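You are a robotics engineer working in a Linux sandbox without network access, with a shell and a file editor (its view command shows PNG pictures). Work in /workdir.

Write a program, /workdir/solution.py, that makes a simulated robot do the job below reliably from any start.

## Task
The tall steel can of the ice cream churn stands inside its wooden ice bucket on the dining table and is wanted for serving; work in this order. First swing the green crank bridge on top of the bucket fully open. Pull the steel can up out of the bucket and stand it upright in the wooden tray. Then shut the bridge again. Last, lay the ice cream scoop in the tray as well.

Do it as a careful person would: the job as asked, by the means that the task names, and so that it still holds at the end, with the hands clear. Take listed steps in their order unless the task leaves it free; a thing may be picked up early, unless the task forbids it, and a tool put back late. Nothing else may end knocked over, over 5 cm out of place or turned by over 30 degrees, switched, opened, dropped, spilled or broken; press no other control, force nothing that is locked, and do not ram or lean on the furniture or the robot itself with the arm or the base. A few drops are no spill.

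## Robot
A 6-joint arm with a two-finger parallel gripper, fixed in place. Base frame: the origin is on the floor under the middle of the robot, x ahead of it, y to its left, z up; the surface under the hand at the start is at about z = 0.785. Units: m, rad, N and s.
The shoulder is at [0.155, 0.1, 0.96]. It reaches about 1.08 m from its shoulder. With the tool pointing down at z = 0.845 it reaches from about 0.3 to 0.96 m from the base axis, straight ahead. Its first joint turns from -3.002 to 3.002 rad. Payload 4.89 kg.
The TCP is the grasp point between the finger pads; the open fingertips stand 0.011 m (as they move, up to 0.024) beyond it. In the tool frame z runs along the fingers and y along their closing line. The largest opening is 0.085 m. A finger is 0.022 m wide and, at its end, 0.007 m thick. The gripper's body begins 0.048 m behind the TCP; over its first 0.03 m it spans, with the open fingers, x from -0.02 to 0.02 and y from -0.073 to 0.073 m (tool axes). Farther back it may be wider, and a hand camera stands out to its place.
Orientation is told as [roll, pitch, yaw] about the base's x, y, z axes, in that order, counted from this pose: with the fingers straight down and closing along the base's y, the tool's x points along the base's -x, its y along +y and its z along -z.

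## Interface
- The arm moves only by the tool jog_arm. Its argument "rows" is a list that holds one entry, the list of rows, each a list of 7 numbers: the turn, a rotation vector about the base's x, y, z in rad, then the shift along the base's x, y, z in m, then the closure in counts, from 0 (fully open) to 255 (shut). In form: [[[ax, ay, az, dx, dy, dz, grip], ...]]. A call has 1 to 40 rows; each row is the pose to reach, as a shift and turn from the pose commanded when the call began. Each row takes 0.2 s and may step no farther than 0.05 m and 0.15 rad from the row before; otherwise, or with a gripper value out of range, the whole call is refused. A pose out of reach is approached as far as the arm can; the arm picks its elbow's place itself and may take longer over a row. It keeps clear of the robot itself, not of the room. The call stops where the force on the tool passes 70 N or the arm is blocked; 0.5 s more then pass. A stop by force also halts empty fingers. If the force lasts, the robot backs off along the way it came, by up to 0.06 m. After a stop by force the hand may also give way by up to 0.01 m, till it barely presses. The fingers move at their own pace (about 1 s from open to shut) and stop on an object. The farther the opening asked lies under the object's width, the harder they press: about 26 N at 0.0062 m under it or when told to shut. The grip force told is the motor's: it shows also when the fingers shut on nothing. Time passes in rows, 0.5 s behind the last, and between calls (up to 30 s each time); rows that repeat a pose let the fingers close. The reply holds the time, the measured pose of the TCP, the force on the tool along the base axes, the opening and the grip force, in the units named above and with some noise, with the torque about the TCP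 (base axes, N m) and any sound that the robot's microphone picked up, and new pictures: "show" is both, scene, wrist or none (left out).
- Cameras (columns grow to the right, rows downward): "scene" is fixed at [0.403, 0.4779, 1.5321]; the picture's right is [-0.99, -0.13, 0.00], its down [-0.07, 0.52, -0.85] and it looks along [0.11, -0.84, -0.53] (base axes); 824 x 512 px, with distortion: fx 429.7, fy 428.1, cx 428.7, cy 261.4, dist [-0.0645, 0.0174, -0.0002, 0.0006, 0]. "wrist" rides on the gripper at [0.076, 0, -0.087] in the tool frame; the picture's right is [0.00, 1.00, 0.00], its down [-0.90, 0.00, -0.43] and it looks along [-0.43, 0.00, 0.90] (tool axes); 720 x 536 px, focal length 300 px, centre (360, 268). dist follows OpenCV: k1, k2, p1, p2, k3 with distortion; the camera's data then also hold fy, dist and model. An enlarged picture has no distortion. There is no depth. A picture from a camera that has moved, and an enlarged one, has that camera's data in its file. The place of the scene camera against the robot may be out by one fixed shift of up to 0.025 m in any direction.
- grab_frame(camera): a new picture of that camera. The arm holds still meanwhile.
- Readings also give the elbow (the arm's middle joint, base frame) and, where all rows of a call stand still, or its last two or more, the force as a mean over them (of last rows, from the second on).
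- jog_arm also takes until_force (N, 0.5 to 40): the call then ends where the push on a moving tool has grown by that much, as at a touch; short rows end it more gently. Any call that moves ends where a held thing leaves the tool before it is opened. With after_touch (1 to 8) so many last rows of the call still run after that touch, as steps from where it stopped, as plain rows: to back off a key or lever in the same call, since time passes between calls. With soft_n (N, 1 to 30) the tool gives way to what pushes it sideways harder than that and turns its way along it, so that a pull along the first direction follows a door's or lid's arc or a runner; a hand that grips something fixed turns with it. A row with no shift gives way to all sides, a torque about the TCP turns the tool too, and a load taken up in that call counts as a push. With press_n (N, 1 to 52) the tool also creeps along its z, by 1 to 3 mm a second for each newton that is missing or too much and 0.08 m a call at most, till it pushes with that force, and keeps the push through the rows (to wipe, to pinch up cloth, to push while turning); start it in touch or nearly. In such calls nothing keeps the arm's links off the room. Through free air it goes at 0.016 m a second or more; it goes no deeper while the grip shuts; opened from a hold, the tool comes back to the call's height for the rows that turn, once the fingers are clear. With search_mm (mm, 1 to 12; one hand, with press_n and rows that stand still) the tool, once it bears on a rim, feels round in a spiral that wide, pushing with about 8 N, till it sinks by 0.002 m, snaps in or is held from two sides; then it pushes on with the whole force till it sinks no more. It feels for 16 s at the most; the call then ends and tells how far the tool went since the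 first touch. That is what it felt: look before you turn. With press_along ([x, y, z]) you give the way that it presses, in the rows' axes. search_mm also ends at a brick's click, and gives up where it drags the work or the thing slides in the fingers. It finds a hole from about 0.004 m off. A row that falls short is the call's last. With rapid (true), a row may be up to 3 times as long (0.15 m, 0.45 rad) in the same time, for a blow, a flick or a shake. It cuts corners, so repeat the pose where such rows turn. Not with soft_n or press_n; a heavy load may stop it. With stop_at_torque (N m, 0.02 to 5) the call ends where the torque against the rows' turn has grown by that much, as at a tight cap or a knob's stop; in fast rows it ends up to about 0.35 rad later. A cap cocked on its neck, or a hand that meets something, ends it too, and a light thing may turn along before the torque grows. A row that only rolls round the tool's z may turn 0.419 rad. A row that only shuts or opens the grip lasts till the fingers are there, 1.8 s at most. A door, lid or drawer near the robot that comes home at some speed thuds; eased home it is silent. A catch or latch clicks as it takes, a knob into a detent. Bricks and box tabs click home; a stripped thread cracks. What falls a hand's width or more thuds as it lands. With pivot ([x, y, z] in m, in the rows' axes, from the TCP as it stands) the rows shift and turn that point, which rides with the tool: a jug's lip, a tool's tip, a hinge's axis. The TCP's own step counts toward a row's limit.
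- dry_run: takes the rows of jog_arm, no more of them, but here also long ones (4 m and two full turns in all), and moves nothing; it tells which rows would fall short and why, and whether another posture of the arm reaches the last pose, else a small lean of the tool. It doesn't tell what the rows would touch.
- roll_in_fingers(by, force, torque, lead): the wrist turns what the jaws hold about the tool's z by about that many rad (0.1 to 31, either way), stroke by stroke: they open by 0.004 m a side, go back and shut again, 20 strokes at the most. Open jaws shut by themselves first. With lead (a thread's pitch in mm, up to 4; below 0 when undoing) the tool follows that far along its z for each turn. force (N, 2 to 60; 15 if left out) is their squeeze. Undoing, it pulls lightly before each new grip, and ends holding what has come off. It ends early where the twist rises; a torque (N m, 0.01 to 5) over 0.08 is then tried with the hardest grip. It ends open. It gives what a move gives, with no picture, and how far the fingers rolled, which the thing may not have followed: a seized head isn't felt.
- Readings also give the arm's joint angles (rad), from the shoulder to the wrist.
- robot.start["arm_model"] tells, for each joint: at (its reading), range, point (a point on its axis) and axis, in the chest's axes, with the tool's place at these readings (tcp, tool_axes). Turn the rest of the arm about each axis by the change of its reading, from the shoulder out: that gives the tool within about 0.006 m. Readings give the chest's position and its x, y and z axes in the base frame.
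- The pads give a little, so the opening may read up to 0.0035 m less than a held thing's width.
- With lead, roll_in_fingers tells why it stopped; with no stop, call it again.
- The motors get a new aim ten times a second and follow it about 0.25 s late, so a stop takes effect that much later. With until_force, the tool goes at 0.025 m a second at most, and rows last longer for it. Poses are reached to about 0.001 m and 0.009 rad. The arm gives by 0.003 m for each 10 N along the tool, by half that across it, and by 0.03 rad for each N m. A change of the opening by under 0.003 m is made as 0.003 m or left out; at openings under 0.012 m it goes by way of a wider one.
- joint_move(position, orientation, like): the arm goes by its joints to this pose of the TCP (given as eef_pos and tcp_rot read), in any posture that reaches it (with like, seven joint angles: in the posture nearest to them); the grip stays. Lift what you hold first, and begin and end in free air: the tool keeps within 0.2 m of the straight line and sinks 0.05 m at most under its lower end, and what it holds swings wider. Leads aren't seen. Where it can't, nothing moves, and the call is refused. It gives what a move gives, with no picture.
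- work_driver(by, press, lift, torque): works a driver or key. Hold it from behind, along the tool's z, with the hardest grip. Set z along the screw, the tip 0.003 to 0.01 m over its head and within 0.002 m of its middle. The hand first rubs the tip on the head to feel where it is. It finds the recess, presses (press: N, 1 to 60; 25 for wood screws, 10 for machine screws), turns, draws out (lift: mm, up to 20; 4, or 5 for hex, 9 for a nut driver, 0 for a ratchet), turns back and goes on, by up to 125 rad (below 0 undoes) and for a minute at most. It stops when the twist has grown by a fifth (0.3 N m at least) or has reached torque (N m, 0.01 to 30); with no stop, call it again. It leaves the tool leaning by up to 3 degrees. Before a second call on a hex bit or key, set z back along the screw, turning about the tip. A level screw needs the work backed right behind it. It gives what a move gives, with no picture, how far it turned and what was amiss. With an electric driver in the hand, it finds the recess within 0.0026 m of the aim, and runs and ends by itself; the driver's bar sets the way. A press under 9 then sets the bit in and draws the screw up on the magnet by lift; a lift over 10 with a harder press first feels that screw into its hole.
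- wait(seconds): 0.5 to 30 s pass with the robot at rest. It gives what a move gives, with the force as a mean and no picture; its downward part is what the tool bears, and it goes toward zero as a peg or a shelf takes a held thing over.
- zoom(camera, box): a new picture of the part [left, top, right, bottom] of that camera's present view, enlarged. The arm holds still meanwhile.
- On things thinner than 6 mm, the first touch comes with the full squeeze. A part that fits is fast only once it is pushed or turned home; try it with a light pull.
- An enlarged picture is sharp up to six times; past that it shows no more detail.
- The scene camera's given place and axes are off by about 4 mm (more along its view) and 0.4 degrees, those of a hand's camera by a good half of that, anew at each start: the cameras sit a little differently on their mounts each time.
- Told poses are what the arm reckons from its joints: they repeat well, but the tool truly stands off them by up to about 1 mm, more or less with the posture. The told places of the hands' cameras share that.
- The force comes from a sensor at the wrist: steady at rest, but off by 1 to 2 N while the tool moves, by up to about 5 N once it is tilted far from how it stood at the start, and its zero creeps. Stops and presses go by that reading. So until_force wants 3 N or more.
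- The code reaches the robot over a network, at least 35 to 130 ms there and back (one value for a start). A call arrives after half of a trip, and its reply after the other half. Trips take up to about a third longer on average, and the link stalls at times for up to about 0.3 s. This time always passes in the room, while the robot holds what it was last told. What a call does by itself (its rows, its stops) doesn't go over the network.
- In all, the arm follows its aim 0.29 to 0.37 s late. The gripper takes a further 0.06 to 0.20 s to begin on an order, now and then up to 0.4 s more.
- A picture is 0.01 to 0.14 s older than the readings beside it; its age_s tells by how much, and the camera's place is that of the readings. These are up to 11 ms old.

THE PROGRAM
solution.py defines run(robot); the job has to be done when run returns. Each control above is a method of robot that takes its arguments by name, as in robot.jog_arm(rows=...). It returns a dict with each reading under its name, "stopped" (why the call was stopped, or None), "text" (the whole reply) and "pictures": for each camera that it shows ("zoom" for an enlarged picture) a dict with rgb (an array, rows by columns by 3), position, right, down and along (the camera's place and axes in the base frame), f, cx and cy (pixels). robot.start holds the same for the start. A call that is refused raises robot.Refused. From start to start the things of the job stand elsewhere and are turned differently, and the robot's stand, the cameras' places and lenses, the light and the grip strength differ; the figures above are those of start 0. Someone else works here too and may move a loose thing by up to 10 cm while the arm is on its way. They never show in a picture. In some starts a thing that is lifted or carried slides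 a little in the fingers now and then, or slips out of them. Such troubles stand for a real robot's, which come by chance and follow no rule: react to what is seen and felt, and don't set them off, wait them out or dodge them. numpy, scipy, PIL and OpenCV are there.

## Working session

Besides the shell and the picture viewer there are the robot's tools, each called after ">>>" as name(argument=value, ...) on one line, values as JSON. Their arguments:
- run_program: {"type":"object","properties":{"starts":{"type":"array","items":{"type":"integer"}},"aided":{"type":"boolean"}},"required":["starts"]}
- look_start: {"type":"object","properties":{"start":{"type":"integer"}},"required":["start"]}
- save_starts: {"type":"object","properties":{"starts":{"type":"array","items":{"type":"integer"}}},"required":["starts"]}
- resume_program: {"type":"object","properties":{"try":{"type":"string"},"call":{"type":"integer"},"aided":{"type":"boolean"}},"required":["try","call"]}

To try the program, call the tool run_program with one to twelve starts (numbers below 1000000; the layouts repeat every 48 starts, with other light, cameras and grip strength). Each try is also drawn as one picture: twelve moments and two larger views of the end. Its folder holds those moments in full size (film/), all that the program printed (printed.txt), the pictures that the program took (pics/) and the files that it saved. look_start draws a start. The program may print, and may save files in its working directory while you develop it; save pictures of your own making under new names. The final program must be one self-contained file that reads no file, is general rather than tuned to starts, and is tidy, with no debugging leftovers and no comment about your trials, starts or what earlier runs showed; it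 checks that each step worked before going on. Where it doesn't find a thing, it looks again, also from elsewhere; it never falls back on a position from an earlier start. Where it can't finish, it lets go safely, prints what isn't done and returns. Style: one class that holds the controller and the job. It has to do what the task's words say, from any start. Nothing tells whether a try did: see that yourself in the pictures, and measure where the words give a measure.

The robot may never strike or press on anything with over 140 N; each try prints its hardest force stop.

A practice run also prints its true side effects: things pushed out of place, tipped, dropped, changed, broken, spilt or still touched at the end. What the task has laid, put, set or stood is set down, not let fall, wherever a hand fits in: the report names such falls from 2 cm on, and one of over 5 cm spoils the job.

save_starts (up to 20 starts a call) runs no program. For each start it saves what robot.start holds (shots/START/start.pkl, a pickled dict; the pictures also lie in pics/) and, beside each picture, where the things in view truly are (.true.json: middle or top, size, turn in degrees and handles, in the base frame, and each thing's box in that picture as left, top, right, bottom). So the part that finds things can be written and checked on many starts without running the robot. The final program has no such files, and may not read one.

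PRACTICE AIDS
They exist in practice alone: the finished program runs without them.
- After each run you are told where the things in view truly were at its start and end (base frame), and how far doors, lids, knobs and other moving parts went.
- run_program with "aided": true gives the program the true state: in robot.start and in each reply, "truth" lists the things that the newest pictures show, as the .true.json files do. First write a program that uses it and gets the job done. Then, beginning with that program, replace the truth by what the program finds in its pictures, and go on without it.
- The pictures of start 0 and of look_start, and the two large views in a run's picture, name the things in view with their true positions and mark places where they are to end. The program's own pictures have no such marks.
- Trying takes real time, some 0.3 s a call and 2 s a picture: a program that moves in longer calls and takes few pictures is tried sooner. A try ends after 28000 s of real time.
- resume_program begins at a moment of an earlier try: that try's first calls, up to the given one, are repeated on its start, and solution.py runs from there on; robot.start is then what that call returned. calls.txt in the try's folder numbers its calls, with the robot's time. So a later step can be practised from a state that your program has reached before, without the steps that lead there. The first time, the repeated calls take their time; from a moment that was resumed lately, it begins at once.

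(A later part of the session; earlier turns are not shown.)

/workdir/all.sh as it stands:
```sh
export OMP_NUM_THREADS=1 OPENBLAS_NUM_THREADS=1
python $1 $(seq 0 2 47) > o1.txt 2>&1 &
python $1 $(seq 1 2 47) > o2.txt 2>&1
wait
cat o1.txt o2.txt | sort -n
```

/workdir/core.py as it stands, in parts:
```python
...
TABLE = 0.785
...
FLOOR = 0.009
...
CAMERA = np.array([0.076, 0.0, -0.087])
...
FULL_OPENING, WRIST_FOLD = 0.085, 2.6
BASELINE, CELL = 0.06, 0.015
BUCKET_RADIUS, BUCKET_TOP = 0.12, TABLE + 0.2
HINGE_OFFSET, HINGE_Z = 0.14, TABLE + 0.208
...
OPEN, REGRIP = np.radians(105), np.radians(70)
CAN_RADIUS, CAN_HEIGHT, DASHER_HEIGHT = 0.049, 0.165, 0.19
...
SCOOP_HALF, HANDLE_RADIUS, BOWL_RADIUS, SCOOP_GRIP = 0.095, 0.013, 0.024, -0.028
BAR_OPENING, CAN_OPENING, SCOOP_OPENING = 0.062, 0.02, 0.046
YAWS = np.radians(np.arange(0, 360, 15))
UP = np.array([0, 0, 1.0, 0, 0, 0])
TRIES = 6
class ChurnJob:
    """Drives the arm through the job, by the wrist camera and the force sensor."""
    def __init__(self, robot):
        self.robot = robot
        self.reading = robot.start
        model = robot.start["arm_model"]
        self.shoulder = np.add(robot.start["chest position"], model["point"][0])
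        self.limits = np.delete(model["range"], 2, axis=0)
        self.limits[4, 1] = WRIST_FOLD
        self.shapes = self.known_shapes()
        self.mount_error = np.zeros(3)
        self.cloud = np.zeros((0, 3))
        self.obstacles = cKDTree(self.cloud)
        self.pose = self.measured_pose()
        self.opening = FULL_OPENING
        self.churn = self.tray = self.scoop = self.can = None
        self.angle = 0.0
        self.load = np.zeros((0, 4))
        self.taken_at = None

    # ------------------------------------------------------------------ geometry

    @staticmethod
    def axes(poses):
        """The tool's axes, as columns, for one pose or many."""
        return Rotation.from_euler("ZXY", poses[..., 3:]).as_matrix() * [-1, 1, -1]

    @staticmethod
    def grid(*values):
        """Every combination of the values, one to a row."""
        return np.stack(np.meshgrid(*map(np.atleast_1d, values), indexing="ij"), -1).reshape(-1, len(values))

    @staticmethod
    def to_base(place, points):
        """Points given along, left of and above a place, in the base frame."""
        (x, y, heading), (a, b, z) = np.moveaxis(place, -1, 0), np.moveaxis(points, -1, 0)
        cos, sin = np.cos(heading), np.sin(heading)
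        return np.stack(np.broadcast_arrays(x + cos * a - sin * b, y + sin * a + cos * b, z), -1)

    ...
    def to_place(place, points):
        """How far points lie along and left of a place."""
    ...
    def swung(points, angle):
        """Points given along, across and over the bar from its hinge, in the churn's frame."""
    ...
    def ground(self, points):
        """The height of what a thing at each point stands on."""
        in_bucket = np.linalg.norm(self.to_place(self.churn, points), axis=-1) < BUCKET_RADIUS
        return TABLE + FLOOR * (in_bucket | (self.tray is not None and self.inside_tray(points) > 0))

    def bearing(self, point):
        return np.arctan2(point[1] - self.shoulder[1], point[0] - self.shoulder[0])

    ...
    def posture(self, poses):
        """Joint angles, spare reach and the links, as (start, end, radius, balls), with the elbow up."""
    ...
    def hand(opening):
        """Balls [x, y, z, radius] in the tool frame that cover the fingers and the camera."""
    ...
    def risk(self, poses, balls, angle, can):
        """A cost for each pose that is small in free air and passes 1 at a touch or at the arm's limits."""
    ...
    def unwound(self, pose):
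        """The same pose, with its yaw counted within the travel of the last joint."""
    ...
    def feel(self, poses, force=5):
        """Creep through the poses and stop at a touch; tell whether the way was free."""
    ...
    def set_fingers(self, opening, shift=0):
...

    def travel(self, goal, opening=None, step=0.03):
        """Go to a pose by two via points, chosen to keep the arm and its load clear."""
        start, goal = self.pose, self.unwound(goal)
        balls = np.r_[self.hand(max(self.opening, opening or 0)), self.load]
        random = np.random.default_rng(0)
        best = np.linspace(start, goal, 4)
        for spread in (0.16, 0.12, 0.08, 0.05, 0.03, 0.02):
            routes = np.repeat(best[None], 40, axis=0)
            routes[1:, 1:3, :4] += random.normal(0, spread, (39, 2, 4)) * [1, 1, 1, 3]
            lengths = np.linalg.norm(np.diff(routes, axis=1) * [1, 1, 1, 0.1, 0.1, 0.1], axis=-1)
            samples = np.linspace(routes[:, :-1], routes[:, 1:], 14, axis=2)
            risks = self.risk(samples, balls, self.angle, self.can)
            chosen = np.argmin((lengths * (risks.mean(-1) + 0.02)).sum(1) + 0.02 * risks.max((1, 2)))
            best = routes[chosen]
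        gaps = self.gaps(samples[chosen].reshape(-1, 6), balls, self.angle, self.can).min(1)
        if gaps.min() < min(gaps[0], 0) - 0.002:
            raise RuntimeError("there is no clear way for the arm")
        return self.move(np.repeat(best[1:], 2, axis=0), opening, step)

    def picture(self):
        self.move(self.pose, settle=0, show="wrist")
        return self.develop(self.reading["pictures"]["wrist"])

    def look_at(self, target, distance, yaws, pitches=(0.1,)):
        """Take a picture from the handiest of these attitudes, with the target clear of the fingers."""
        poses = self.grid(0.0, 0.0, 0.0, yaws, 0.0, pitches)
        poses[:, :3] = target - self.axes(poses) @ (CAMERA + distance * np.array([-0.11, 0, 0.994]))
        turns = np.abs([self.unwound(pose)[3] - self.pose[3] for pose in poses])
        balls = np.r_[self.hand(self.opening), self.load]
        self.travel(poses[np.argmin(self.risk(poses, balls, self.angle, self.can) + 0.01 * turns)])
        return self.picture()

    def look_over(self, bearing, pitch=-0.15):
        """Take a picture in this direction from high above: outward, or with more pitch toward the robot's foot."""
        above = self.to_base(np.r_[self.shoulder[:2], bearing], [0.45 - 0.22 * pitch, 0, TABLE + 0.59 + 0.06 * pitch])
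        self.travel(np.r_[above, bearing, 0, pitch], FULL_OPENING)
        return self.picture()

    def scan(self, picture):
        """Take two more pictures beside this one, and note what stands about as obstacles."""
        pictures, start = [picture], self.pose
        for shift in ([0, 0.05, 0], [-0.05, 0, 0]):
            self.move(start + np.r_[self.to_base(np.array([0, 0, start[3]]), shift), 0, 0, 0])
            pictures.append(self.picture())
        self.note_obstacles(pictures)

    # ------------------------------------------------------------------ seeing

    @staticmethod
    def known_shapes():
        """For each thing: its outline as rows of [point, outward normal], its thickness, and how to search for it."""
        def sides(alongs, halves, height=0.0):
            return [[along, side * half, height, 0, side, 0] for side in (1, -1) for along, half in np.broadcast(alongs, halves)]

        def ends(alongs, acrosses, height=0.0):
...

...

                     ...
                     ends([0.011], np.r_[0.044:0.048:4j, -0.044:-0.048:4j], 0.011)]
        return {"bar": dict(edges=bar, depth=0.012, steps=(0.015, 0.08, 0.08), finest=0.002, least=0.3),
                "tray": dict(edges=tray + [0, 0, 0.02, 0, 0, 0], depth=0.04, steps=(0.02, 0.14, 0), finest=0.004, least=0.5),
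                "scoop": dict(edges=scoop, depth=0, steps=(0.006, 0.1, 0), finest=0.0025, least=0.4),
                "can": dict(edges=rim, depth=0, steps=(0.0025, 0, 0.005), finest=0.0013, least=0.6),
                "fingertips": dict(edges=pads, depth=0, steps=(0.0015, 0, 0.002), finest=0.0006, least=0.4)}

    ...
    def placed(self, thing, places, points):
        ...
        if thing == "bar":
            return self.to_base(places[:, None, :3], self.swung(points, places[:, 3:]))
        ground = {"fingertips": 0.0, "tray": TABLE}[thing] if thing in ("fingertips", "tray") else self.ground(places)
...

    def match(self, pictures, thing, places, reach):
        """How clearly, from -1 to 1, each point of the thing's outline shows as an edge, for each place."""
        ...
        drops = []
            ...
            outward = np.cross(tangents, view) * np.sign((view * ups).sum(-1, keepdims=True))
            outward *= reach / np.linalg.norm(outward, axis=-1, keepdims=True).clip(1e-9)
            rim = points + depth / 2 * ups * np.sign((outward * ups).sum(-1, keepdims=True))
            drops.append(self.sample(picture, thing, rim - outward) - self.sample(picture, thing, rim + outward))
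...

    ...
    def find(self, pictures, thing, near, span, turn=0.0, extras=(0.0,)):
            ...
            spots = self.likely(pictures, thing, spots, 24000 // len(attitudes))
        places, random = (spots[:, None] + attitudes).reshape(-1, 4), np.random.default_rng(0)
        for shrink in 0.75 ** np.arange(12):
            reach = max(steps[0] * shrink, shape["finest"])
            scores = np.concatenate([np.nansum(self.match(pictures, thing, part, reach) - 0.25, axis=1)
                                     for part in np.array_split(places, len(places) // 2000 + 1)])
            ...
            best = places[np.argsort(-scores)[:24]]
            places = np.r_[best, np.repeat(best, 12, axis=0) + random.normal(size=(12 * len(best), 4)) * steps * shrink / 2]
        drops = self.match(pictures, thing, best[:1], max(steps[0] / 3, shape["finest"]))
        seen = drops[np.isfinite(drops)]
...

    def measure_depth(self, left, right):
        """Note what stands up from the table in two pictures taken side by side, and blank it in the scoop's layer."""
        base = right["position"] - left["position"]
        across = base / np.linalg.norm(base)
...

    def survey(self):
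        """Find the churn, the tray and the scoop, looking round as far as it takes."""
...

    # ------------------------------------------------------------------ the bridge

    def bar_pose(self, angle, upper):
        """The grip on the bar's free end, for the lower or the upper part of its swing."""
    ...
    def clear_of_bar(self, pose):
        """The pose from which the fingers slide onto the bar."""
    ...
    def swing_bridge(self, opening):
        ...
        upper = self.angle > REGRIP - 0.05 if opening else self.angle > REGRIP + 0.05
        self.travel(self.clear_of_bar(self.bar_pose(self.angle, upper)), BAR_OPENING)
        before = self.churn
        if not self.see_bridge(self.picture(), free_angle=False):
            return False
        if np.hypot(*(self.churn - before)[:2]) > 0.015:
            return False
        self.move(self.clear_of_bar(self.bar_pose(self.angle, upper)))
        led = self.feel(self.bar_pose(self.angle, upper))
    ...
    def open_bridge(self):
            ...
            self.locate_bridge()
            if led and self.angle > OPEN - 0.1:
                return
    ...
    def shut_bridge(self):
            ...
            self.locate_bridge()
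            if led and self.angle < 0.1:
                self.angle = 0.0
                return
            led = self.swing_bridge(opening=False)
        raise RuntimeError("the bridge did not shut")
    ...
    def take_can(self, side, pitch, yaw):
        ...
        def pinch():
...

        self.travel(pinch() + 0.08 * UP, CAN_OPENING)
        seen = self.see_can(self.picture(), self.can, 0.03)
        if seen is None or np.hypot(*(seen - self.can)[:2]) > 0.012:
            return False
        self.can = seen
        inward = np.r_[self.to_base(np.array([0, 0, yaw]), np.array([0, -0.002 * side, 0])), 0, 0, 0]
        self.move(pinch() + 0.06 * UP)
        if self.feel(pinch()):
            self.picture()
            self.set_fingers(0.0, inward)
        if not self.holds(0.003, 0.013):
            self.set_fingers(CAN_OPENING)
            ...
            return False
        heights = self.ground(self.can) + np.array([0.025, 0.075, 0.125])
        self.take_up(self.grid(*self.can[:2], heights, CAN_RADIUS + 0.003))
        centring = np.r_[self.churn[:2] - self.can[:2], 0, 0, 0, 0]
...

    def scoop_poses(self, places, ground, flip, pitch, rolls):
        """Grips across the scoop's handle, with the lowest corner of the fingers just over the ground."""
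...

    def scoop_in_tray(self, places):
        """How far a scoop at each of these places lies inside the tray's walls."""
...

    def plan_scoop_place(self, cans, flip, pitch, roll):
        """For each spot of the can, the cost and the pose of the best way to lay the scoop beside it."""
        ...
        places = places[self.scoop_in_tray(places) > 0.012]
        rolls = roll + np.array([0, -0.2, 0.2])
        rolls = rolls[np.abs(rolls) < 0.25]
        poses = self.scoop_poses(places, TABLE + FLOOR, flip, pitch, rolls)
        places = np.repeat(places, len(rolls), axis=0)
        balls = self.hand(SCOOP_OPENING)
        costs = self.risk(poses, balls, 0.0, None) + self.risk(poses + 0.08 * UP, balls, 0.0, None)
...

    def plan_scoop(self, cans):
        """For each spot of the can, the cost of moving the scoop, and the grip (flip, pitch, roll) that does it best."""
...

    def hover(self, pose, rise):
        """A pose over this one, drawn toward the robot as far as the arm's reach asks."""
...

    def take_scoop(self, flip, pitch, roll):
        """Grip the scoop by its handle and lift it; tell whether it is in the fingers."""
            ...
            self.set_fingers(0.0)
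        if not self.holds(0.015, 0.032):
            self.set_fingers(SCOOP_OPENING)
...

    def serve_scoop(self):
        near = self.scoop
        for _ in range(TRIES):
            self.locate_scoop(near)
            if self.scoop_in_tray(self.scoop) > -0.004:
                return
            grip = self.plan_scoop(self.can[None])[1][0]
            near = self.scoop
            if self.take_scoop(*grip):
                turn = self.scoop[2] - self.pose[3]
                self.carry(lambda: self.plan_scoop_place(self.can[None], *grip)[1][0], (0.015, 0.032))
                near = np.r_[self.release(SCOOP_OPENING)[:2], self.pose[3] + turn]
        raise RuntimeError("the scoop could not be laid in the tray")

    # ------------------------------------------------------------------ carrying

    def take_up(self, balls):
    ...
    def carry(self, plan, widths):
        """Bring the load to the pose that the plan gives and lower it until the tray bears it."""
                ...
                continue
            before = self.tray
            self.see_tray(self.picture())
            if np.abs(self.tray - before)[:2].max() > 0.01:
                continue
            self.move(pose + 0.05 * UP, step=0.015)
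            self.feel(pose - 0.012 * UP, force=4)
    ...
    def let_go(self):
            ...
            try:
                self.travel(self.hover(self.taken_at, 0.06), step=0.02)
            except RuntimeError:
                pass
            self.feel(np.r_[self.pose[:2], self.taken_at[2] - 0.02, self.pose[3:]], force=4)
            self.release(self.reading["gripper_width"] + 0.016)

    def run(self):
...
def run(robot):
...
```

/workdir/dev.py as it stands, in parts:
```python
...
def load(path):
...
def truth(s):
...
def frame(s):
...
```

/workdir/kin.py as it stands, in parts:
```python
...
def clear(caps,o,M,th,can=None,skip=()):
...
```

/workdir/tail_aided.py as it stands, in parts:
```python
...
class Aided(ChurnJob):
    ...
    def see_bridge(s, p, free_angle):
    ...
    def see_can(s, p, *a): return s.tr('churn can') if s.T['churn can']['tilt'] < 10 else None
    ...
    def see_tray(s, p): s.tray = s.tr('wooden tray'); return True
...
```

View /workdir/m1.png

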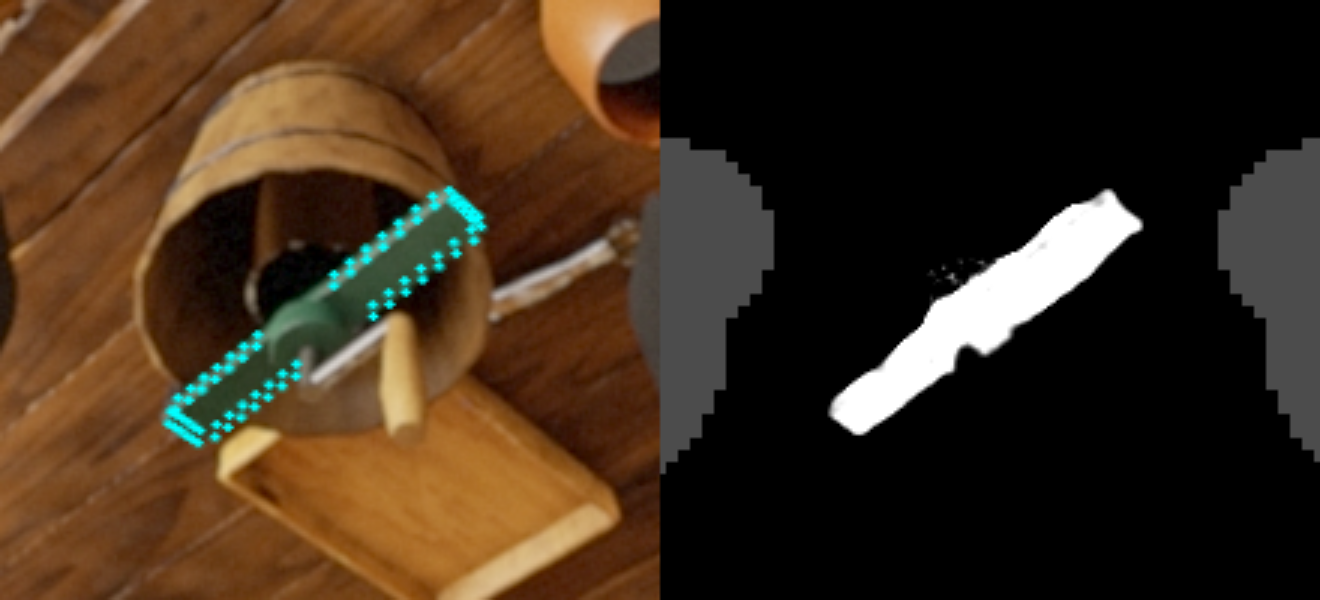

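```bash
cd /workdir && python - <<'E'
s=open('core.py').read()
def rep(a,b,n=1):
    global s
    assert s.count(a)>=1,a
    s=s.replace(a,b)
def section(start,end,new):
    global s
    a=s.index(start); b=s.index(end,a); s=s[:a]+new+s[b:]
rep("finest=0.002, ",""); rep("finest=0.004, ",""); rep("finest=0.0025, ",""); rep("finest=0.0013, ",""); rep("finest=0.0006, ","")
rep("""            outward *= reach / np.linalg.norm(outward, axis=-1, keepdims=True).clip(1e-9)
""","""            outward /= np.linalg.norm(outward, axis=-1, keepdims=True).clip(1e-9)
            outward *= np.maximum(reach, 2.2 * np.linalg.norm(view, axis=-1, keepdims=True) / picture["f"])
""")
rep("""            reach = max(steps[0] * shrink, shape["finest"])
""","")
rep("self.match(pictures, thing, part, reach)","self.match(pictures, thing, part, steps[0] * shrink)")
rep("""max(steps[0] / 3, shape["finest"]))""","steps[0] / 3)")
rep("        places, random = (spots[:, None] + attitudes).reshape(-1, 4), np.random.default_rng(0)\n","        places = (spots[:, None] + attitudes).reshape(-1, 4)\n")
rep("+ random.normal(size=(12","+ self.random.normal(size=(12")
rep("        self.mount_error = np.zeros(3)\n","        self.random = np.random.default_rng(0)\n        self.mount_error = np.zeros(3)\n")
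section("    def travel(self","    # ------------------------------------------------------------------ seeing",'''    def travel(self, goal, opening=None, step=0.03):
        """Go to a pose by two via points, chosen to keep the arm and its load clear; tell whether it got there."""
        balls = np.r_[self.hand(max(self.opening, opening or 0)), self.load]
        best = np.linspace(self.pose, self.unwound(goal), 4)
        for spread in (0.16, 0.12, 0.08, 0.05, 0.03, 0.02):
            routes = np.repeat(best[None], 40, axis=0)
            routes[1:, 1:3, :4] += self.random.normal(0, spread, (39, 2, 4)) * [1, 1, 1, 3]
            lengths = np.linalg.norm(np.diff(routes, axis=1) * [1, 1, 1, 0.1, 0.1, 0.1], axis=-1)
            samples = np.linspace(routes[:, :-1], routes[:, 1:], 14, axis=2)
            risks = self.risk(samples, balls, self.angle, self.can)
            chosen = np.argmin((lengths * (risks.mean(-1) + 0.02)).sum(1) + 0.02 * risks.max((1, 2)))
            best = routes[chosen]
        gaps = self.gaps(samples[chosen].reshape(-1, 6), balls, self.angle, self.can).min(1)
        return gaps.min() > min(gaps[0], 0) - 0.003 and self.move(np.repeat(best[1:], 2, axis=0), opening, step)

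    def picture(self):
        self.move(self.pose, settle=0, show="wrist")
        return self.develop(self.reading["pictures"]["wrist"])

    def look_from(self, poses):
        """Take two pictures side by side from the handiest of these poses; only one, if the way there is not clear."""
        opening = self.opening if len(self.load) else FULL_OPENING
        balls = np.r_[self.hand(opening), self.load]
        aside = np.pad(self.axes(poses)[..., 1], ((0, 0), (0, 3))) * BASELINE / 2
        costs = 0.02 * np.abs([self.unwound(pose)[3] - self.pose[3] for pose in poses])
        best = np.argmin(costs + self.risk(np.array([poses - aside, poses + aside]), balls, self.angle, self.can).sum(0))
        arrived = self.travel((poses - aside)[best], opening)
        pictures = [self.picture()]
        return pictures + [self.picture()] if arrived and self.move((poses + aside)[best]) else pictures

    def look_at(self, target, distance, yaws, pitches):
        """Look at a point in one of these attitudes, so that it shows clear of the fingers."""
        poses = self.grid(0.0, 0.0, 0.0, yaws, 0.0, pitches)
        poses[:, :3] = target - self.axes(poses) @ (CAMERA + distance * np.array([-0.11, 0, 0.994]))
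        return self.look_from(poses)

    def look_over(self, bearing, pitch=-0.15):
        """Look in this direction from high above: outward, or with more pitch toward the robot's foot."""
        above = self.to_base(np.r_[self.shoulder[:2], bearing], [0.45 - 0.22 * pitch, 0, TABLE + 0.59 + 0.06 * pitch])
        pictures = self.look_from(np.r_[above, bearing, 0, pitch][None])
        self.measure_depth(pictures)
        return pictures

''')
rep('''    def measure_depth(self, left, right):
        """Note what stands up from the table in two pictures taken side by side, and blank it in the scoop's layer."""
''','''    def measure_depth(self, pictures):
        """Note what stands up from the table in two pictures taken side by side, and blank it in the scoop's layer."""
        if len(pictures) < 2:
            return
        left, right = pictures
''')
section("    def survey(self):","    # ------------------------------------------------------------------ the bridge",'''    def find_anywhere(self, pictures, thing):
        return self.find(pictures, thing, np.r_[self.shoulder[:2], 0], 1.1, np.pi if thing == "scoop" else np.pi / 2)

    def survey(self):
        """Find the churn, the tray and the scoop, looking round as far as it takes."""
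        first = self.develop(self.robot.start["pictures"]["wrist"])
        bar = self.find_anywhere([first], "bar")
        ahead = self.bearing(self.pose if bar is None else bar)
        self.calibrate([first] + self.look_over(ahead, pitch=0.5))
        views = self.look_over(ahead)[:1]
        for turn in (0.5, -0.4, 0.25, 0.9, -0.8):
            views.append(self.look_over(ahead + turn)[0])
            bar = self.find_anywhere(views, "bar")
            if self.churn is None and (bar is None or not self.locate_churn(bar)):
                continue
            self.tray = self.find_anywhere(views, "tray")
            self.scoop = self.find_anywhere(views, "scoop")
            if self.tray is not None and self.scoop is not None:
                return
        if self.tray is None:
            raise RuntimeError(f"the {'churn' if self.churn is None else 'tray'} was not found")

    def locate_churn(self, near):
        """Look straight down on the shut bridge; its free end is the one where the crank hides the green."""
        for turn, distance in ((0, 0.38), (1.6, 0.42), (-1.6, 0.42)):
            yaws = self.bearing(near) + turn + np.r_[-1.2:1.2:7j]
            pictures = self.look_at(np.r_[near[:2], HINGE_Z], distance, yaws, (0.1, -0.05))
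            bar = self.find(pictures, "bar", near, 0.15, np.pi / 2)
            if bar is None:
                continue
            places = bar[:3] + [[0, 0, 0], [0, 0, np.pi]]
            crank = self.to_base(places[:, None], self.grid(np.r_[0.035:0.085:8j], 0, HINGE_Z + 0.052))
            green = np.mean([self.sample(picture, "bar", crank) for picture in pictures], axis=(0, 2))
            if np.ptp(green) > 0.3:
                self.churn = places[green.argmin()]
                self.measure_depth(pictures)
                return True
        return False

    def locate_bridge(self):
        """Look at the bridge aslant for the churn's place and the bridge's angle."""
        for turns, distance in (((0.6, 0.9), 0.4), ((0.3, 1.2), 0.45), ((0, 1.5), 0.5)):
            middle = self.to_base(self.churn, self.swung(np.array([HINGE_OFFSET, 0, 0]), self.angle))
            pictures = self.look_at(middle, distance, self.churn[2] + np.outer(turns, (1, -1)).ravel(),
                                    np.array([0.45, 0.6]) + 0.33 * np.sin(self.angle))
            bar = self.find(pictures, "bar", self.churn, 0.1, 0.3, np.r_[self.angle, 0:OPEN:20j])
            if bar is not None:
                self.angle = 0.0 if bar[3] < 0.07 else OPEN if bar[3] > OPEN - 0.07 else bar[3]
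                settled = self.find(pictures, "bar", np.r_[bar[:2], self.churn[2]], 0.03, 0.3, [self.angle])
                self.churn = (bar if settled is None else settled)[:3]
                return
        raise RuntimeError("the bridge was not found")

    def locate_can(self, near):
        for distance, pitches in ((0.28, (0.1, -0.1, 0.3)), (0.36, (-0.2, 0.4)), (0.45, (0.1, -0.2, 0.4))):
            pictures = self.look_at(np.r_[near[:2], TABLE + FLOOR + CAN_HEIGHT], distance, YAWS, pitches)
            self.can = self.find(pictures, "can", near, 0.4 * distance, extras=CAN_RISES)
            if self.can is not None:
                return
        raise RuntimeError("the can was not found standing upright")

    def locate_scoop(self, near):
        """Look for the scoop where it should be, and then all over the table."""
        for turn, pitches in ((None, (0.1, -0.1, 0.3)), (None, (-0.3, 0.5)), (0, (0.1, -0.3)), (0.6, (0.1, 0.5))):
            if turn is not None:
                views = [self.look_over(self.bearing(self.churn) + turn + side)[0] for side in (-0.3, 0.1)]
                near = self.find_anywhere(views, "scoop")
            if near is not None:
                pictures = self.look_at(np.r_[near[:2], TABLE], 0.42, YAWS, pitches)
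                self.measure_depth(pictures)
                self.scoop = self.find(pictures, "scoop", near, 0.16, np.pi)
                if self.scoop is not None:
                    return
        raise RuntimeError("the scoop was not found")

    def locate_tray(self):
        for distance, pitches in ((0.45, (0.1, -0.15, 0.35)), (0.55, (-0.3, -0.5, 0.5))):
            pictures = self.look_at(np.r_[self.tray[:2], TABLE], distance, YAWS, pitches)
            found = self.find(pictures, "tray", self.tray, 0.2, np.pi / 2)
            if found is not None:
                self.tray = found
                return
        raise RuntimeError("the tray was not found")

''')
rep('''        self.travel(self.clear_of_bar(self.bar_pose(self.angle, upper)), BAR_OPENING)
        before = self.churn
        if not self.see_bridge(self.picture(), free_angle=False):
            return False
        if np.hypot(*(self.churn - before)[:2]) > 0.015:
            return False
''','''        if not self.travel(self.clear_of_bar(self.bar_pose(self.angle, upper)), BAR_OPENING):
            return False
        seen = self.find([self.picture()], "bar", self.churn, 0.03, extras=[self.angle])
        if not self.agrees(seen, self.churn, 0.015):
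            return False
        self.churn = seen[:3]
''')
rep("if led and self.angle > OPEN - 0.1:","if led and self.angle == OPEN:")
rep('''            if led and self.angle < 0.1:
                self.angle = 0.0
                return
''','''            if led and self.angle == 0:
                return
''')
rep('''    def bearing(self, point):''','''    @staticmethod
    def agrees(seen, expected, tolerance):
        return seen is not None and np.hypot(*(seen[:2] - expected[:2])) < tolerance

    def bearing(self, point):''')
rep("(x, y, heading), (a, b, z) = np.moveaxis(place, -1, 0), np.moveaxis(points, -1, 0)","(x, y, heading), (a, b, z) = np.moveaxis(place[..., :3], -1, 0), np.moveaxis(points, -1, 0)")
rep("self.to_base(places[:, None, :3], ","self.to_base(places[:, None], ")
rep('''        self.travel(pinch() + 0.08 * UP, CAN_OPENING)
        seen = self.see_can(self.picture(), self.can, 0.03)
        if seen is None or np.hypot(*(seen - self.can)[:2]) > 0.012:
            return False
''','''        def look():
            return self.find([self.picture()], "can", self.can, 0.03, extras=CAN_RISES)

        seen = look() if self.travel(pinch() + 0.08 * UP, CAN_OPENING) else None
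        if not self.agrees(seen, self.can, 0.012):
            return False
''')
rep('''        if self.feel(pinch()):
            self.picture()
            self.set_fingers(0.0, inward)
''','''        if self.feel(pinch()) and self.agrees(look(), self.can, 0.008):
            self.set_fingers(0.0, inward)
''')
rep("np.array([0.025, 0.075, 0.125])","np.r_[0.02:0.146:4j]"); rep("CAN_RADIUS + 0.003))","CAN_RADIUS + 0.005))")
rep("YAWS = np.radians","CAN_RISES = (0.0, -0.005, 0.005)\nYAWS = np.radians")
section("    def scoop_poses(self","    def scoop_in_tray",'''    def scoop_poses(self, places, ground, grips):
        """Grips [turn, roll, pitch, along] across the scoop's handle, with the fingers just over the ground."""
        turn, roll, pitch, along = grips.T
        points = self.to_base(places, np.c_[along, 0 * along, 0 * along + ground + HANDLE_RADIUS])
        poses = np.c_[points, places[..., 2] + turn, roll, pitch]
        room = HANDLE_RADIUS - 0.002 - 0.011 * np.abs(np.sin(pitch)) - (SCOOP_OPENING / 2 + 0.005) * np.abs(np.sin(roll))
        poses[:, :3] -= (0.023 - room / np.cos(pitch))[:, None] * self.axes(poses)[..., 2]
        return poses

''')
rep("def plan_scoop_place(self, cans, flip, pitch, roll):","def plan_scoop_place(self, cans, grip):")
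rep('''        rolls = roll + np.array([0, -0.2, 0.2])
        rolls = rolls[np.abs(rolls) < 0.25]
        poses = self.scoop_poses(places, TABLE + FLOOR, flip, pitch, rolls)
        places = np.repeat(places, len(rolls), axis=0)
''','''        grips = grip + self.grid(0, [0, -0.2, 0.2], 0, 0)
        grips = grips[np.abs(grips[:, 1]) < 0.25]
        places, grips = np.repeat(places, len(grips), axis=0), np.tile(grips, (len(places), 1))
        poses = self.scoop_poses(places, TABLE + FLOOR, grips)
''')
section("    def plan_scoop(self","    def hover(self",'''    def plan_scoop(self, cans, failed=()):
        """For each spot of the can, the cost of moving the scoop and the grip that does it best, shunning failed ones."""
        chosen, costs = [], []
        for turn, pitch in itertools.product((0, np.pi), np.radians([0, -15, 15, -30, 30, 40])):
            grips = self.grid(turn, np.radians([0, -7, 7, -14, 14]), pitch, SCOOP_GRIP + np.r_[-0.024:0.012:4j])
            poses = self.scoop_poses(self.scoop, self.ground(self.scoop), grips)
            taking = self.risk(poses, self.hand(SCOOP_OPENING), 0.0, None)
            taking += (grips - [turn, 0, 0, SCOOP_GRIP]) ** 2 @ [0, 3, 0.2, 200]
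            taking += sum(np.exp(-(grips - grip) ** 2 @ [1, 20, 10, 2000]) for grip in failed)
            if not costs or taking.min() < np.min(costs, axis=0).max():
                chosen.append(grips[taking.argmin()])
                costs.append(taking.min() + self.plan_scoop_place(cans, chosen[-1])[0])
        return np.min(costs, axis=0), np.array(chosen)[np.argmin(costs, axis=0)]

''')
section("    def take_scoop(self","        if not self.holds(0.015, 0.032):",'''    def take_scoop(self, grip):
        """Grip the scoop by its handle and lift it; tell whether it is in the fingers."""
        def pose():
            return self.scoop_poses(self.scoop, self.ground(self.scoop), grip[None])[0]

        def look():
            return self.find([self.picture()], "scoop", self.scoop, 0.03, 0.3)

        seen = look() if self.travel(self.hover(pose(), 0.12), SCOOP_OPENING) else None
        if not self.agrees(seen, self.scoop, 0.015):
            return False
        self.scoop = seen
        self.move(pose() + 0.05 * UP)
        self.feel(pose())
        if self.pose[2] < pose()[2] + 0.004 and self.agrees(look(), self.scoop, 0.01):
            self.set_fingers(0.0)
''')
section("    def serve_scoop(self","    # ------------------------------------------------------------------ carrying",'''    def serve_scoop(self):
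        near, failed = self.scoop, []
        for _ in range(TRIES):
            self.locate_scoop(near)
            if self.scoop_in_tray(self.scoop) > -0.004:
                return
            if not self.agrees(near, self.scoop, 0.015):
                failed = []
            grip, near = self.plan_scoop(self.can[None], failed)[1][0], self.scoop
            failed.append(grip)
            if self.take_scoop(grip):
                self.carry(lambda: self.plan_scoop_place(self.can[None], grip)[1][0], (0.015, 0.032))
                near = self.release(SCOOP_OPENING)
        raise RuntimeError("the scoop could not be laid in the tray")

''')
rep('''            before = self.tray
            self.see_tray(self.picture())
            if np.abs(self.tray - before)[:2].max() > 0.01:
                continue
''','''            if not self.agrees(self.find([self.picture()], "tray", self.tray, 0.12, 0.5), self.tray, 0.012):
                self.locate_tray()
                continue
''')
rep('''            try:
                self.travel(self.hover(self.taken_at, 0.06), step=0.02)
            except RuntimeError:
                pass
''','''            self.travel(self.hover(self.taken_at, 0.06), step=0.02)
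''')
rep('''        in_bucket = np.linalg.norm(self.to_place(self.churn, points), axis=-1) < BUCKET_RADIUS''','''        in_bucket = np.linalg.norm(self.to_place(self.churn, points), axis=-1) < BUCKET_RADIUS''')
open('core.py','w').write(s)
E
cat > fake.py <<'E'
"""kinematic fake robot: checks plans against the true obstacles"""
import sys,time,pickle,numpy as np, inspect
import dev,kin,core
from core import *
np.set_printoptions(precision=3,suppress=True,linewidth=200)
class Fake:
    class Refused(Exception): pass
    def __init__(s,st): s.start=pickle.load(open(f'shots/{st}/start.pkl','rb'))
def true_obst(P):
    seg,cyl=kin.seg,kin.cyl
    return {'jug':cyl(P,np.array([0.04,0.32]),0.062,0.96),'glass':cyl(P,np.array([0.52,0.38]),0.04,0.88),'pine':cyl(P,np.array([0.53,-0.5]),0.06,1.05),
       'chair':np.min([seg(P,np.array([v,-0.055,z]),np.array([v,-0.42,z])) for v,z in ((-0.385,1.18),(-0.36,1.12),(-0.33,1.05),(-0.3,0.98))],0)-0.025}
G=ChurnJob.grid(np.r_[-0.5:0.7:0.008],np.r_[-0.65:0.5:0.008],np.r_[0.85:1.25:0.008]); d=np.min(list(true_obst(G).values()),0); G=G[(d<0.001)&(d>-0.004)]
G=G[np.unique(np.floor(G/0.015)@[1e6,1e3,1],return_index=True)[1]]
class J(ChurnJob):
    def setup(s,st,dsc=(0,0,0),dcan=(0,0),dtray=(0,0,0)):
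        s.st=st; T=dev.truth(st); s.o,s.M=dev.frame(st)
        s.T=dict(churn=np.r_[s.o[:2],np.arctan2(s.M[1,1],s.M[1,0])],tray=np.r_[T['wooden tray']['top'][:2],np.radians(T['wooden tray']['yaw'])]+dtray,
            scoop=np.r_[T['ice cream scoop']['centre'][:2],np.radians(T['ice cream scoop']['yaw'])]+dsc,can=np.r_[s.o[:2]+dcan,0])
        s.worst={}; s.rows=0; s.notes=[]; s.path=[]
    def move(s,poses,opening=None,step=0.03,settle=2,**o):
        if opening is not None: s.opening=opening
        path=[s.pose]
        for p in map(s.unwound,np.atleast_2d(poses)):
            n=int(max(np.linalg.norm((p-path[-1])[:3]),np.abs((p-path[-1])[3:]).sum()/4)/0.01)+1
            s.rows+=n*0.01/step
            path+=list(np.linspace(path[-1],p,n+1)[1:])
        path=np.array(path); s.pose=path[-1]; s.path.append(path)
        st=[];f=sys._getframe(1)
        while f and len(st)<6: st.append(f.f_code.co_name); f=f.f_back
        who='/'.join(x for x in st[:4] if x not in('look_from','run','one'))
        q,spare,links=s.posture(path); balls=np.r_[s.hand(max(s.opening,0.01)),s.load]
        pts=np.concatenate([s.shoulder+np.linspace(a,b,2*c,axis=1) for a,b,_,c in links]+[path[:,None,:3]+balls[:,:3]@s.axes(path).transpose(0,2,1)],1)
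        rad=np.concatenate([np.full(2*c,r) for _,_,r,c in links]+[balls[:,3]])
        def note(k,v):
            if v<s.worst.get(k,(9,))[0]: s.worst[k]=(v,who)
        for k,d in true_obst((pts-s.o)@s.M.T).items(): note(k,(d-rad).min())
        note('reach',spare.min()); note('joint',np.minimum(q-s.limits[:,0],s.limits[:,1]-q)[:,[0,1,3,4,5]].min())
        g=s.gaps(path,balls,s.angle,s.can if st[0]=='travel' or 'scoop' in ''.join(st) else None)
        note('camera',g[:,-10].min())
        if 'bridge' not in ''.join(st[:2])+'' and 'lead_bar' not in st or st[0]=='travel':
            note('arm',g[:,:35].min())
            if st[0]=='travel': note('hand',g[:,35:-10].min())
            else: note('hand2',g[:,35:45].min())
        s.reading=dict(s.reading,eef_pos=s.pose[:3])
        return not (o.get('until_force') in (9,4))
    def travel(s,*a,**k):
        ok=super().travel(*a,**k)
        if not ok: s.notes.append('NOWAY '+'/'.join(f.function for f in inspect.stack()[1:4]))
        return ok
    def holds(s,a,b): return s.opening==0
    def release(s,opening,shift=0):
        left=s.pose[:3]+s.axes(s.pose)@s.load[:,:3].mean(0); s.pose=s.pose+0.012*UP
        if opening==CAN_OPENING: s.T['can']=left; s.notes.append('can@%s pitch %.0f'%((s.M@(left-s.o))[:2],np.degrees(s.pose[5])))
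        else:
            s.T['scoop']=np.r_[left[:2],s.pose[3]+s.scoop[2]-s.taken_at[3]]
            s.notes.append('scoop@%s %.0f flip %d rp %s pickroll %.0f along %.3f'%((s.M@(left-s.o))[:2],np.degrees(s.T['scoop'][2]-s.churn[2]+np.pi/2)%360,np.cos(s.scoop[2]-s.taken_at[3])<0,np.degrees(s.pose[4:]).round(),np.degrees(s.taken_at[4]),s.to_place(s.scoop,s.taken_at)[0]))
        return super().release(opening,shift)
    def measure_depth(s,p): s.obstacles=cKDTree(s.o+G@s.M)
    def picture(s): return None
    def develop(s,p): return None
    def calibrate(s,p): pass
    def sample(s,p,layer,pts): return np.array([[0.],[1.]])
    def find(s,p,thing,*a,**k): return np.r_[s.T['churn'],s.angle] if thing=='bar' else np.r_[s.T[thing],0]
    def let_go(s):
        import traceback; s.notes.append('FAILED '+'/'.join(f.name for f in traceback.extract_tb(sys.exc_info()[2])))
def one(st,**kw):
    t=time.time(); r=Fake(st); j=J(r); r.job=j; j.setup(st,**kw)
    import io,contextlib
    with contextlib.redirect_stdout(io.StringIO()) as f: j.run()
    lim=dict(reach=0.002,joint=0.05,hand2=0.008,camera=0.005)
    print(st,'%.0fs rows %d'%(time.time()-t,j.rows),'; '.join(j.notes),'|',' '.join('%s=%.3f(%s)'%(k,*v) for k,v in j.worst.items() if v[0]<lim.get(k,0.016)),flush=True)
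    return j
if __name__=='__main__':
    for st in map(int,sys.argv[1:]): one(st)
E
python t10.py | cut -c1-110 | tail -8; time bash all.sh fake.py
```

```text
46 [0.    0.005 3.454] q 0.99 | bar   3.7   1.3  -0.2 vis 1.00 q 0.86 300.2
47 [0.3   0.543 2.242] q 0.98 | bar   1.1   2.0  -0.0 vis 1.00 q 0.90 300.2
48 [ 0.001 -3.391  3.533] q 0.99 | bar   2.7  -0.7  -0.1 vis 1.00 q 0.83 300.2
49 [-0.009 -1.308  0.621] q 0.95 | bar   0.3   2.3  -0.1 vis 1.00 q 0.87 300.2
59 [-0.172 -3.211  4.548] q 0.91 | bar   1.8   5.2  -0.9 vis 1.00 q 0.89 300.2
60 [ 3.889  1.684 -3.863] q 0.87 | bar   3.1   0.6  -0.4 vis 0.78 q 0.89 300.2
82 [1.425 2.329 0.676] q 0.97 | bar  69.4  52.8 -49.4 vis 0.00 q 0.00 300.2
[0.719 0.294 1.198] [0.    0.078 1.473] [2.048 1.86  3.132]
0 7s rows 602 can@[ 0.427 -0.18 ] pitch 15; scoop@[ 0.288 -0.2  ] 300 flip 0 rp [0. 0.] pickroll 0 along -0.028 | 
1 7s rows 534 can@[ 0.425 -0.182] pitch 15; scoop@[ 0.288 -0.2  ] 300 flip 0 rp [0. 0.] pickroll 0 along -0.028 | 
2 7s rows 614 can@[ 0.393 -0.143] pitch 15; scoop@[ 0.31 -0.24] 330 flip 1 rp [-11.  15.] pickroll 0 along -0.032 | 
3 6s rows 530 can@[ 0.425 -0.146] pitch 15; scoop@[ 0.287 -0.201] 300 flip 0 rp [11.  0.] pickroll 0 along -0.016 | 
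4 7s rows 552 can@[ 0.425 -0.146] pitch 15; scoop@[ 0.288 -0.2  ] 315 flip 0 rp [0. 0.] pickroll 0 along -0.028 | 
5 6s rows 649 can@[ 0.393 -0.143] pitch 15; scoop@[ 0.264 -0.2  ] 255 flip 1 rp [ -4. -15.] pickroll 7 along -0.023 | 
6 7s rows 613 can@[ 0.393 -0.143] pitch 15; scoop@[ 0.31 -0.24] 330 flip 1 rp [-11.  15.] pickroll 0 along -0.032 | 
7 7s rows 673 can@[ 0.425 -0.146] pitch 15; scoop@[ 0.288 -0.2  ] 300 flip 1 rp [0. 0.] pickroll 0 along -0.028 | 
8 6s rows 514 can@[ 0.425 -0.182] pitch 15; scoop@[ 0.288 -0.2  ] 300 flip 1 rp [0. 0.] pickroll 0 along -0.028 | 
9 7s rows 613 can@[ 0.427 -0.18 ] pitch 15; scoop@[ 0.288 -0.2  ] 300 flip 0 rp [0. 0.] pickroll 0 along -0.028 | 
10 8s rows 542 can@[ 0.425 -0.146] pitch 15; scoop@[ 0.288 -0.2  ] 315 flip 0 rp [0. 0.] pickroll 0 along -0.028 | 
11 7s rows 571 can@[ 0.258 -0.145] pitch 30; scoop@[ 0.408 -0.24 ] 195 flip 0 rp [14. 30.] pickroll 14 along -0.004; NOWAY look_from/look_at/locate_scoop | chair=0.008(feel/carry/serve_scoop) arm=-0.029(feel/carry/serve_scoop) hand=0.007(travel/travel/carry/serve_scoop)
12 6s rows 730 can@[ 0.392 -0.146] pitch 15; scoop@[ 0.286 -0.22 ] 135 flip 1 rp [ 11. -15.] pickroll 0 along -0.012 | 
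13 7s rows 538 can@[ 0.425 -0.146] pitch 15; scoop@[ 0.288 -0.2  ] 315 flip 0 rp [0. 0.] pickroll 0 along -0.028 | 
14 7s rows 542 can@[ 0.425 -0.146] pitch 15; scoop@[ 0.288 -0.2  ] 315 flip 0 rp [0. 0.] pickroll 0 along -0.028 | 
15 7s rows 514 can@[ 0.425 -0.144] pitch 0; scoop@[ 0.288 -0.2  ] 75 flip 0 rp [ 0. 15.] pickroll 0 along -0.024 | 
16 7s rows 684 can@[ 0.425 -0.146] pitch 15; scoop@[ 0.312 -0.24 ] 345 flip 1 rp [ 0. 15.] pickroll 0 along -0.032 | 
17 7s rows 535 can@[ 0.425 -0.146] pitch 15; scoop@[ 0.287 -0.201] 255 flip 0 rp [11. 15.] pickroll 0 along -0.024 | 
18 7s rows 559 can@[ 0.425 -0.144] pitch 0; scoop@[ 0.312 -0.24 ] 345 flip 1 rp [-4. 15.] pickroll 7 along -0.033 | 
19 6s rows 565 can@[ 0.425 -0.146] pitch 15; scoop@[ 0.288 -0.2  ] 300 flip 0 rp [7. 0.] pickroll 7 along -0.028 | 
20 7s rows 623 can@[ 0.393 -0.143] pitch 15; scoop@[ 0.287 -0.201] 315 flip 0 rp [11.  0.] pickroll 0 along -0.028 | 
21 7s rows 600 can@[ 0.393 -0.143] pitch 15; scoop@[ 0.264 -0.2  ] 90 flip 0 rp [ 0. 15.] pickroll 0 along -0.024 | 
22 8s rows 708 can@[ 0.425 -0.146] pitch 15; scoop@[ 0.288 -0.2  ] 300 flip 0 rp [0. 0.] pickroll 0 along -0.028 | 
23 6s rows 724 can@[ 0.392 -0.146] pitch 15; scoop@[ 0.264 -0.2  ] 255 flip 1 rp [ -7. -15.] pickroll -7 along -0.023 | 
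24 7s rows 510 can@[ 0.425 -0.146] pitch 15; scoop@[ 0.288 -0.2  ] 255 flip 0 rp [14. 15.] pickroll 14 along -0.010 | 
25 7s rows 542 can@[ 0.425 -0.146] pitch 15; scoop@[ 0.288 -0.2  ] 300 flip 0 rp [4. 0.] pickroll -7 along -0.028 | 
26 7s rows 508 can@[ 0.425 -0.144] pitch 0; scoop@[ 0.288 -0.2  ] 75 flip 0 rp [ 0. 15.] pickroll 0 along -0.024 | 
27 8s rows 554 can@[ 0.425 -0.144] pitch 0; scoop@[ 0.336 -0.24 ] 345 flip 1 rp [ 0. 15.] pickroll 0 along -0.032 | 
28 7s rows 532 can@[ 0.425 -0.182] pitch 15; scoop@[ 0.288 -0.2  ] 300 flip 0 rp [0. 0.] pickroll 0 along -0.028 | 
29 7s rows 522 can@[ 0.425 -0.146] pitch 15; scoop@[ 0.288 -0.2  ] 315 flip 0 rp [0. 0.] pickroll 0 along -0.028 | 
30 7s rows 682 can@[ 0.425 -0.146] pitch 15; scoop@[ 0.312 -0.24 ] 345 flip 1 rp [ 0. 15.] pickroll 0 along -0.032 | 
31 6s rows 535 can@[ 0.425 -0.144] pitch 0; scoop@[ 0.337 -0.24 ] 345 flip 1 rp [-3. 15.] pickroll -14 along -0.034 | 
32 7s rows 529 can@[ 0.425 -0.146] pitch 15; scoop@[ 0.288 -0.18 ] 315 flip 0 rp [7. 0.] pickroll 7 along -0.016 | 
33 8s rows 606 can@[ 0.427 -0.18 ] pitch 15; scoop@[ 0.288 -0.2  ] 300 flip 0 rp [0. 0.] pickroll 0 along -0.028 | 
34 7s rows 554 can@[ 0.325 -0.145] pitch 30; scoop@[ 0.313 -0.26 ] 0 flip 0 rp [ -4. -15.] pickroll 7 along -0.045 | chair=0.013(travel/travel/carry/serve_scoop) arm=0.014(travel/travel/carry/serve_scoop)
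35 6s rows 744 can@[ 0.392 -0.146] pitch 15; scoop@[ 0.288 -0.22 ] 135 flip 1 rp [ 14. -15.] pickroll 14 along -0.010 | 
36 7s rows 599 can@[ 0.427 -0.18 ] pitch 15; scoop@[ 0.288 -0.2  ] 300 flip 0 rp [3. 0.] pickroll 14 along -0.028 | 
37 7s rows 626 can@[ 0.427 -0.18 ] pitch 15; scoop@[ 0.288 -0.2  ] 300 flip 1 rp [0. 0.] pickroll 0 along -0.028 | 
38 7s rows 607 can@[ 0.427 -0.18 ] pitch 15; scoop@[ 0.287 -0.201] 255 flip 0 rp [11. 15.] pickroll 0 along -0.024 | 
39 6s rows 567 can@[ 0.425 -0.182] pitch 15; scoop@[ 0.288 -0.2  ] 60 flip 0 rp [-3.  0.] pickroll -14 along -0.016 | arm=0.013(feel/take_scoop/serve_scoop)
40 6s rows 564 can@[ 0.392 -0.145] pitch 40; NOWAY look_from/look_at/locate_can; scoop@[ 0.289 -0.219] 135 flip 0 rp [-14.  15.] pickroll -14 along -0.010 | arm=0.008(feel/take_scoop/serve_scoop) hand2=0.006(feel/take_can/serve_can)
41 5s rows 554 can@[ 0.392 -0.146] pitch 40; NOWAY look_from/look_at/locate_can; scoop@[ 0.264 -0.2  ] 105 flip 1 rp [  4. -15.] pickroll -7 along -0.047 | arm=0.011(feel/take_can/serve_can) hand2=0.006(feel/take_can/serve_can)
42 6s rows 569 can@[ 0.425 -0.144] pitch 0; scoop@[ 0.288 -0.2  ] 255 flip 1 rp [ -4. -15.] pickroll 7 along -0.023 | 
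43 6s rows 528 can@[ 0.425 -0.144] pitch 0; scoop@[ 0.288 -0.2  ] 255 flip 1 rp [ -7. -15.] pickroll -7 along -0.023 | 
44 6s rows 530 can@[ 0.425 -0.144] pitch 0; scoop@[ 0.312 -0.24 ] 345 flip 1 rp [-7. 15.] pickroll -7 along -0.033 | 
45 8s rows 532 can@[ 0.425 -0.182] pitch 15; scoop@[ 0.288 -0.2  ] 300 flip 0 rp [0. 0.] pickroll 0 along -0.028 | 
46 6s rows 609 can@[ 0.393 -0.143] pitch 15; scoop@[ 0.31 -0.24] 330 flip 1 rp [-11.  15.] pickroll 0 along -0.032 | 
47 6s rows 525 can@[ 0.425 -0.146] pitch 15; scoop@[ 0.288 -0.2  ] 300 flip 0 rp [4. 0.] pickroll -7 along -0.028 | 
real	2m45.242s
user	5m23.211s
sys	0m0.278s
```

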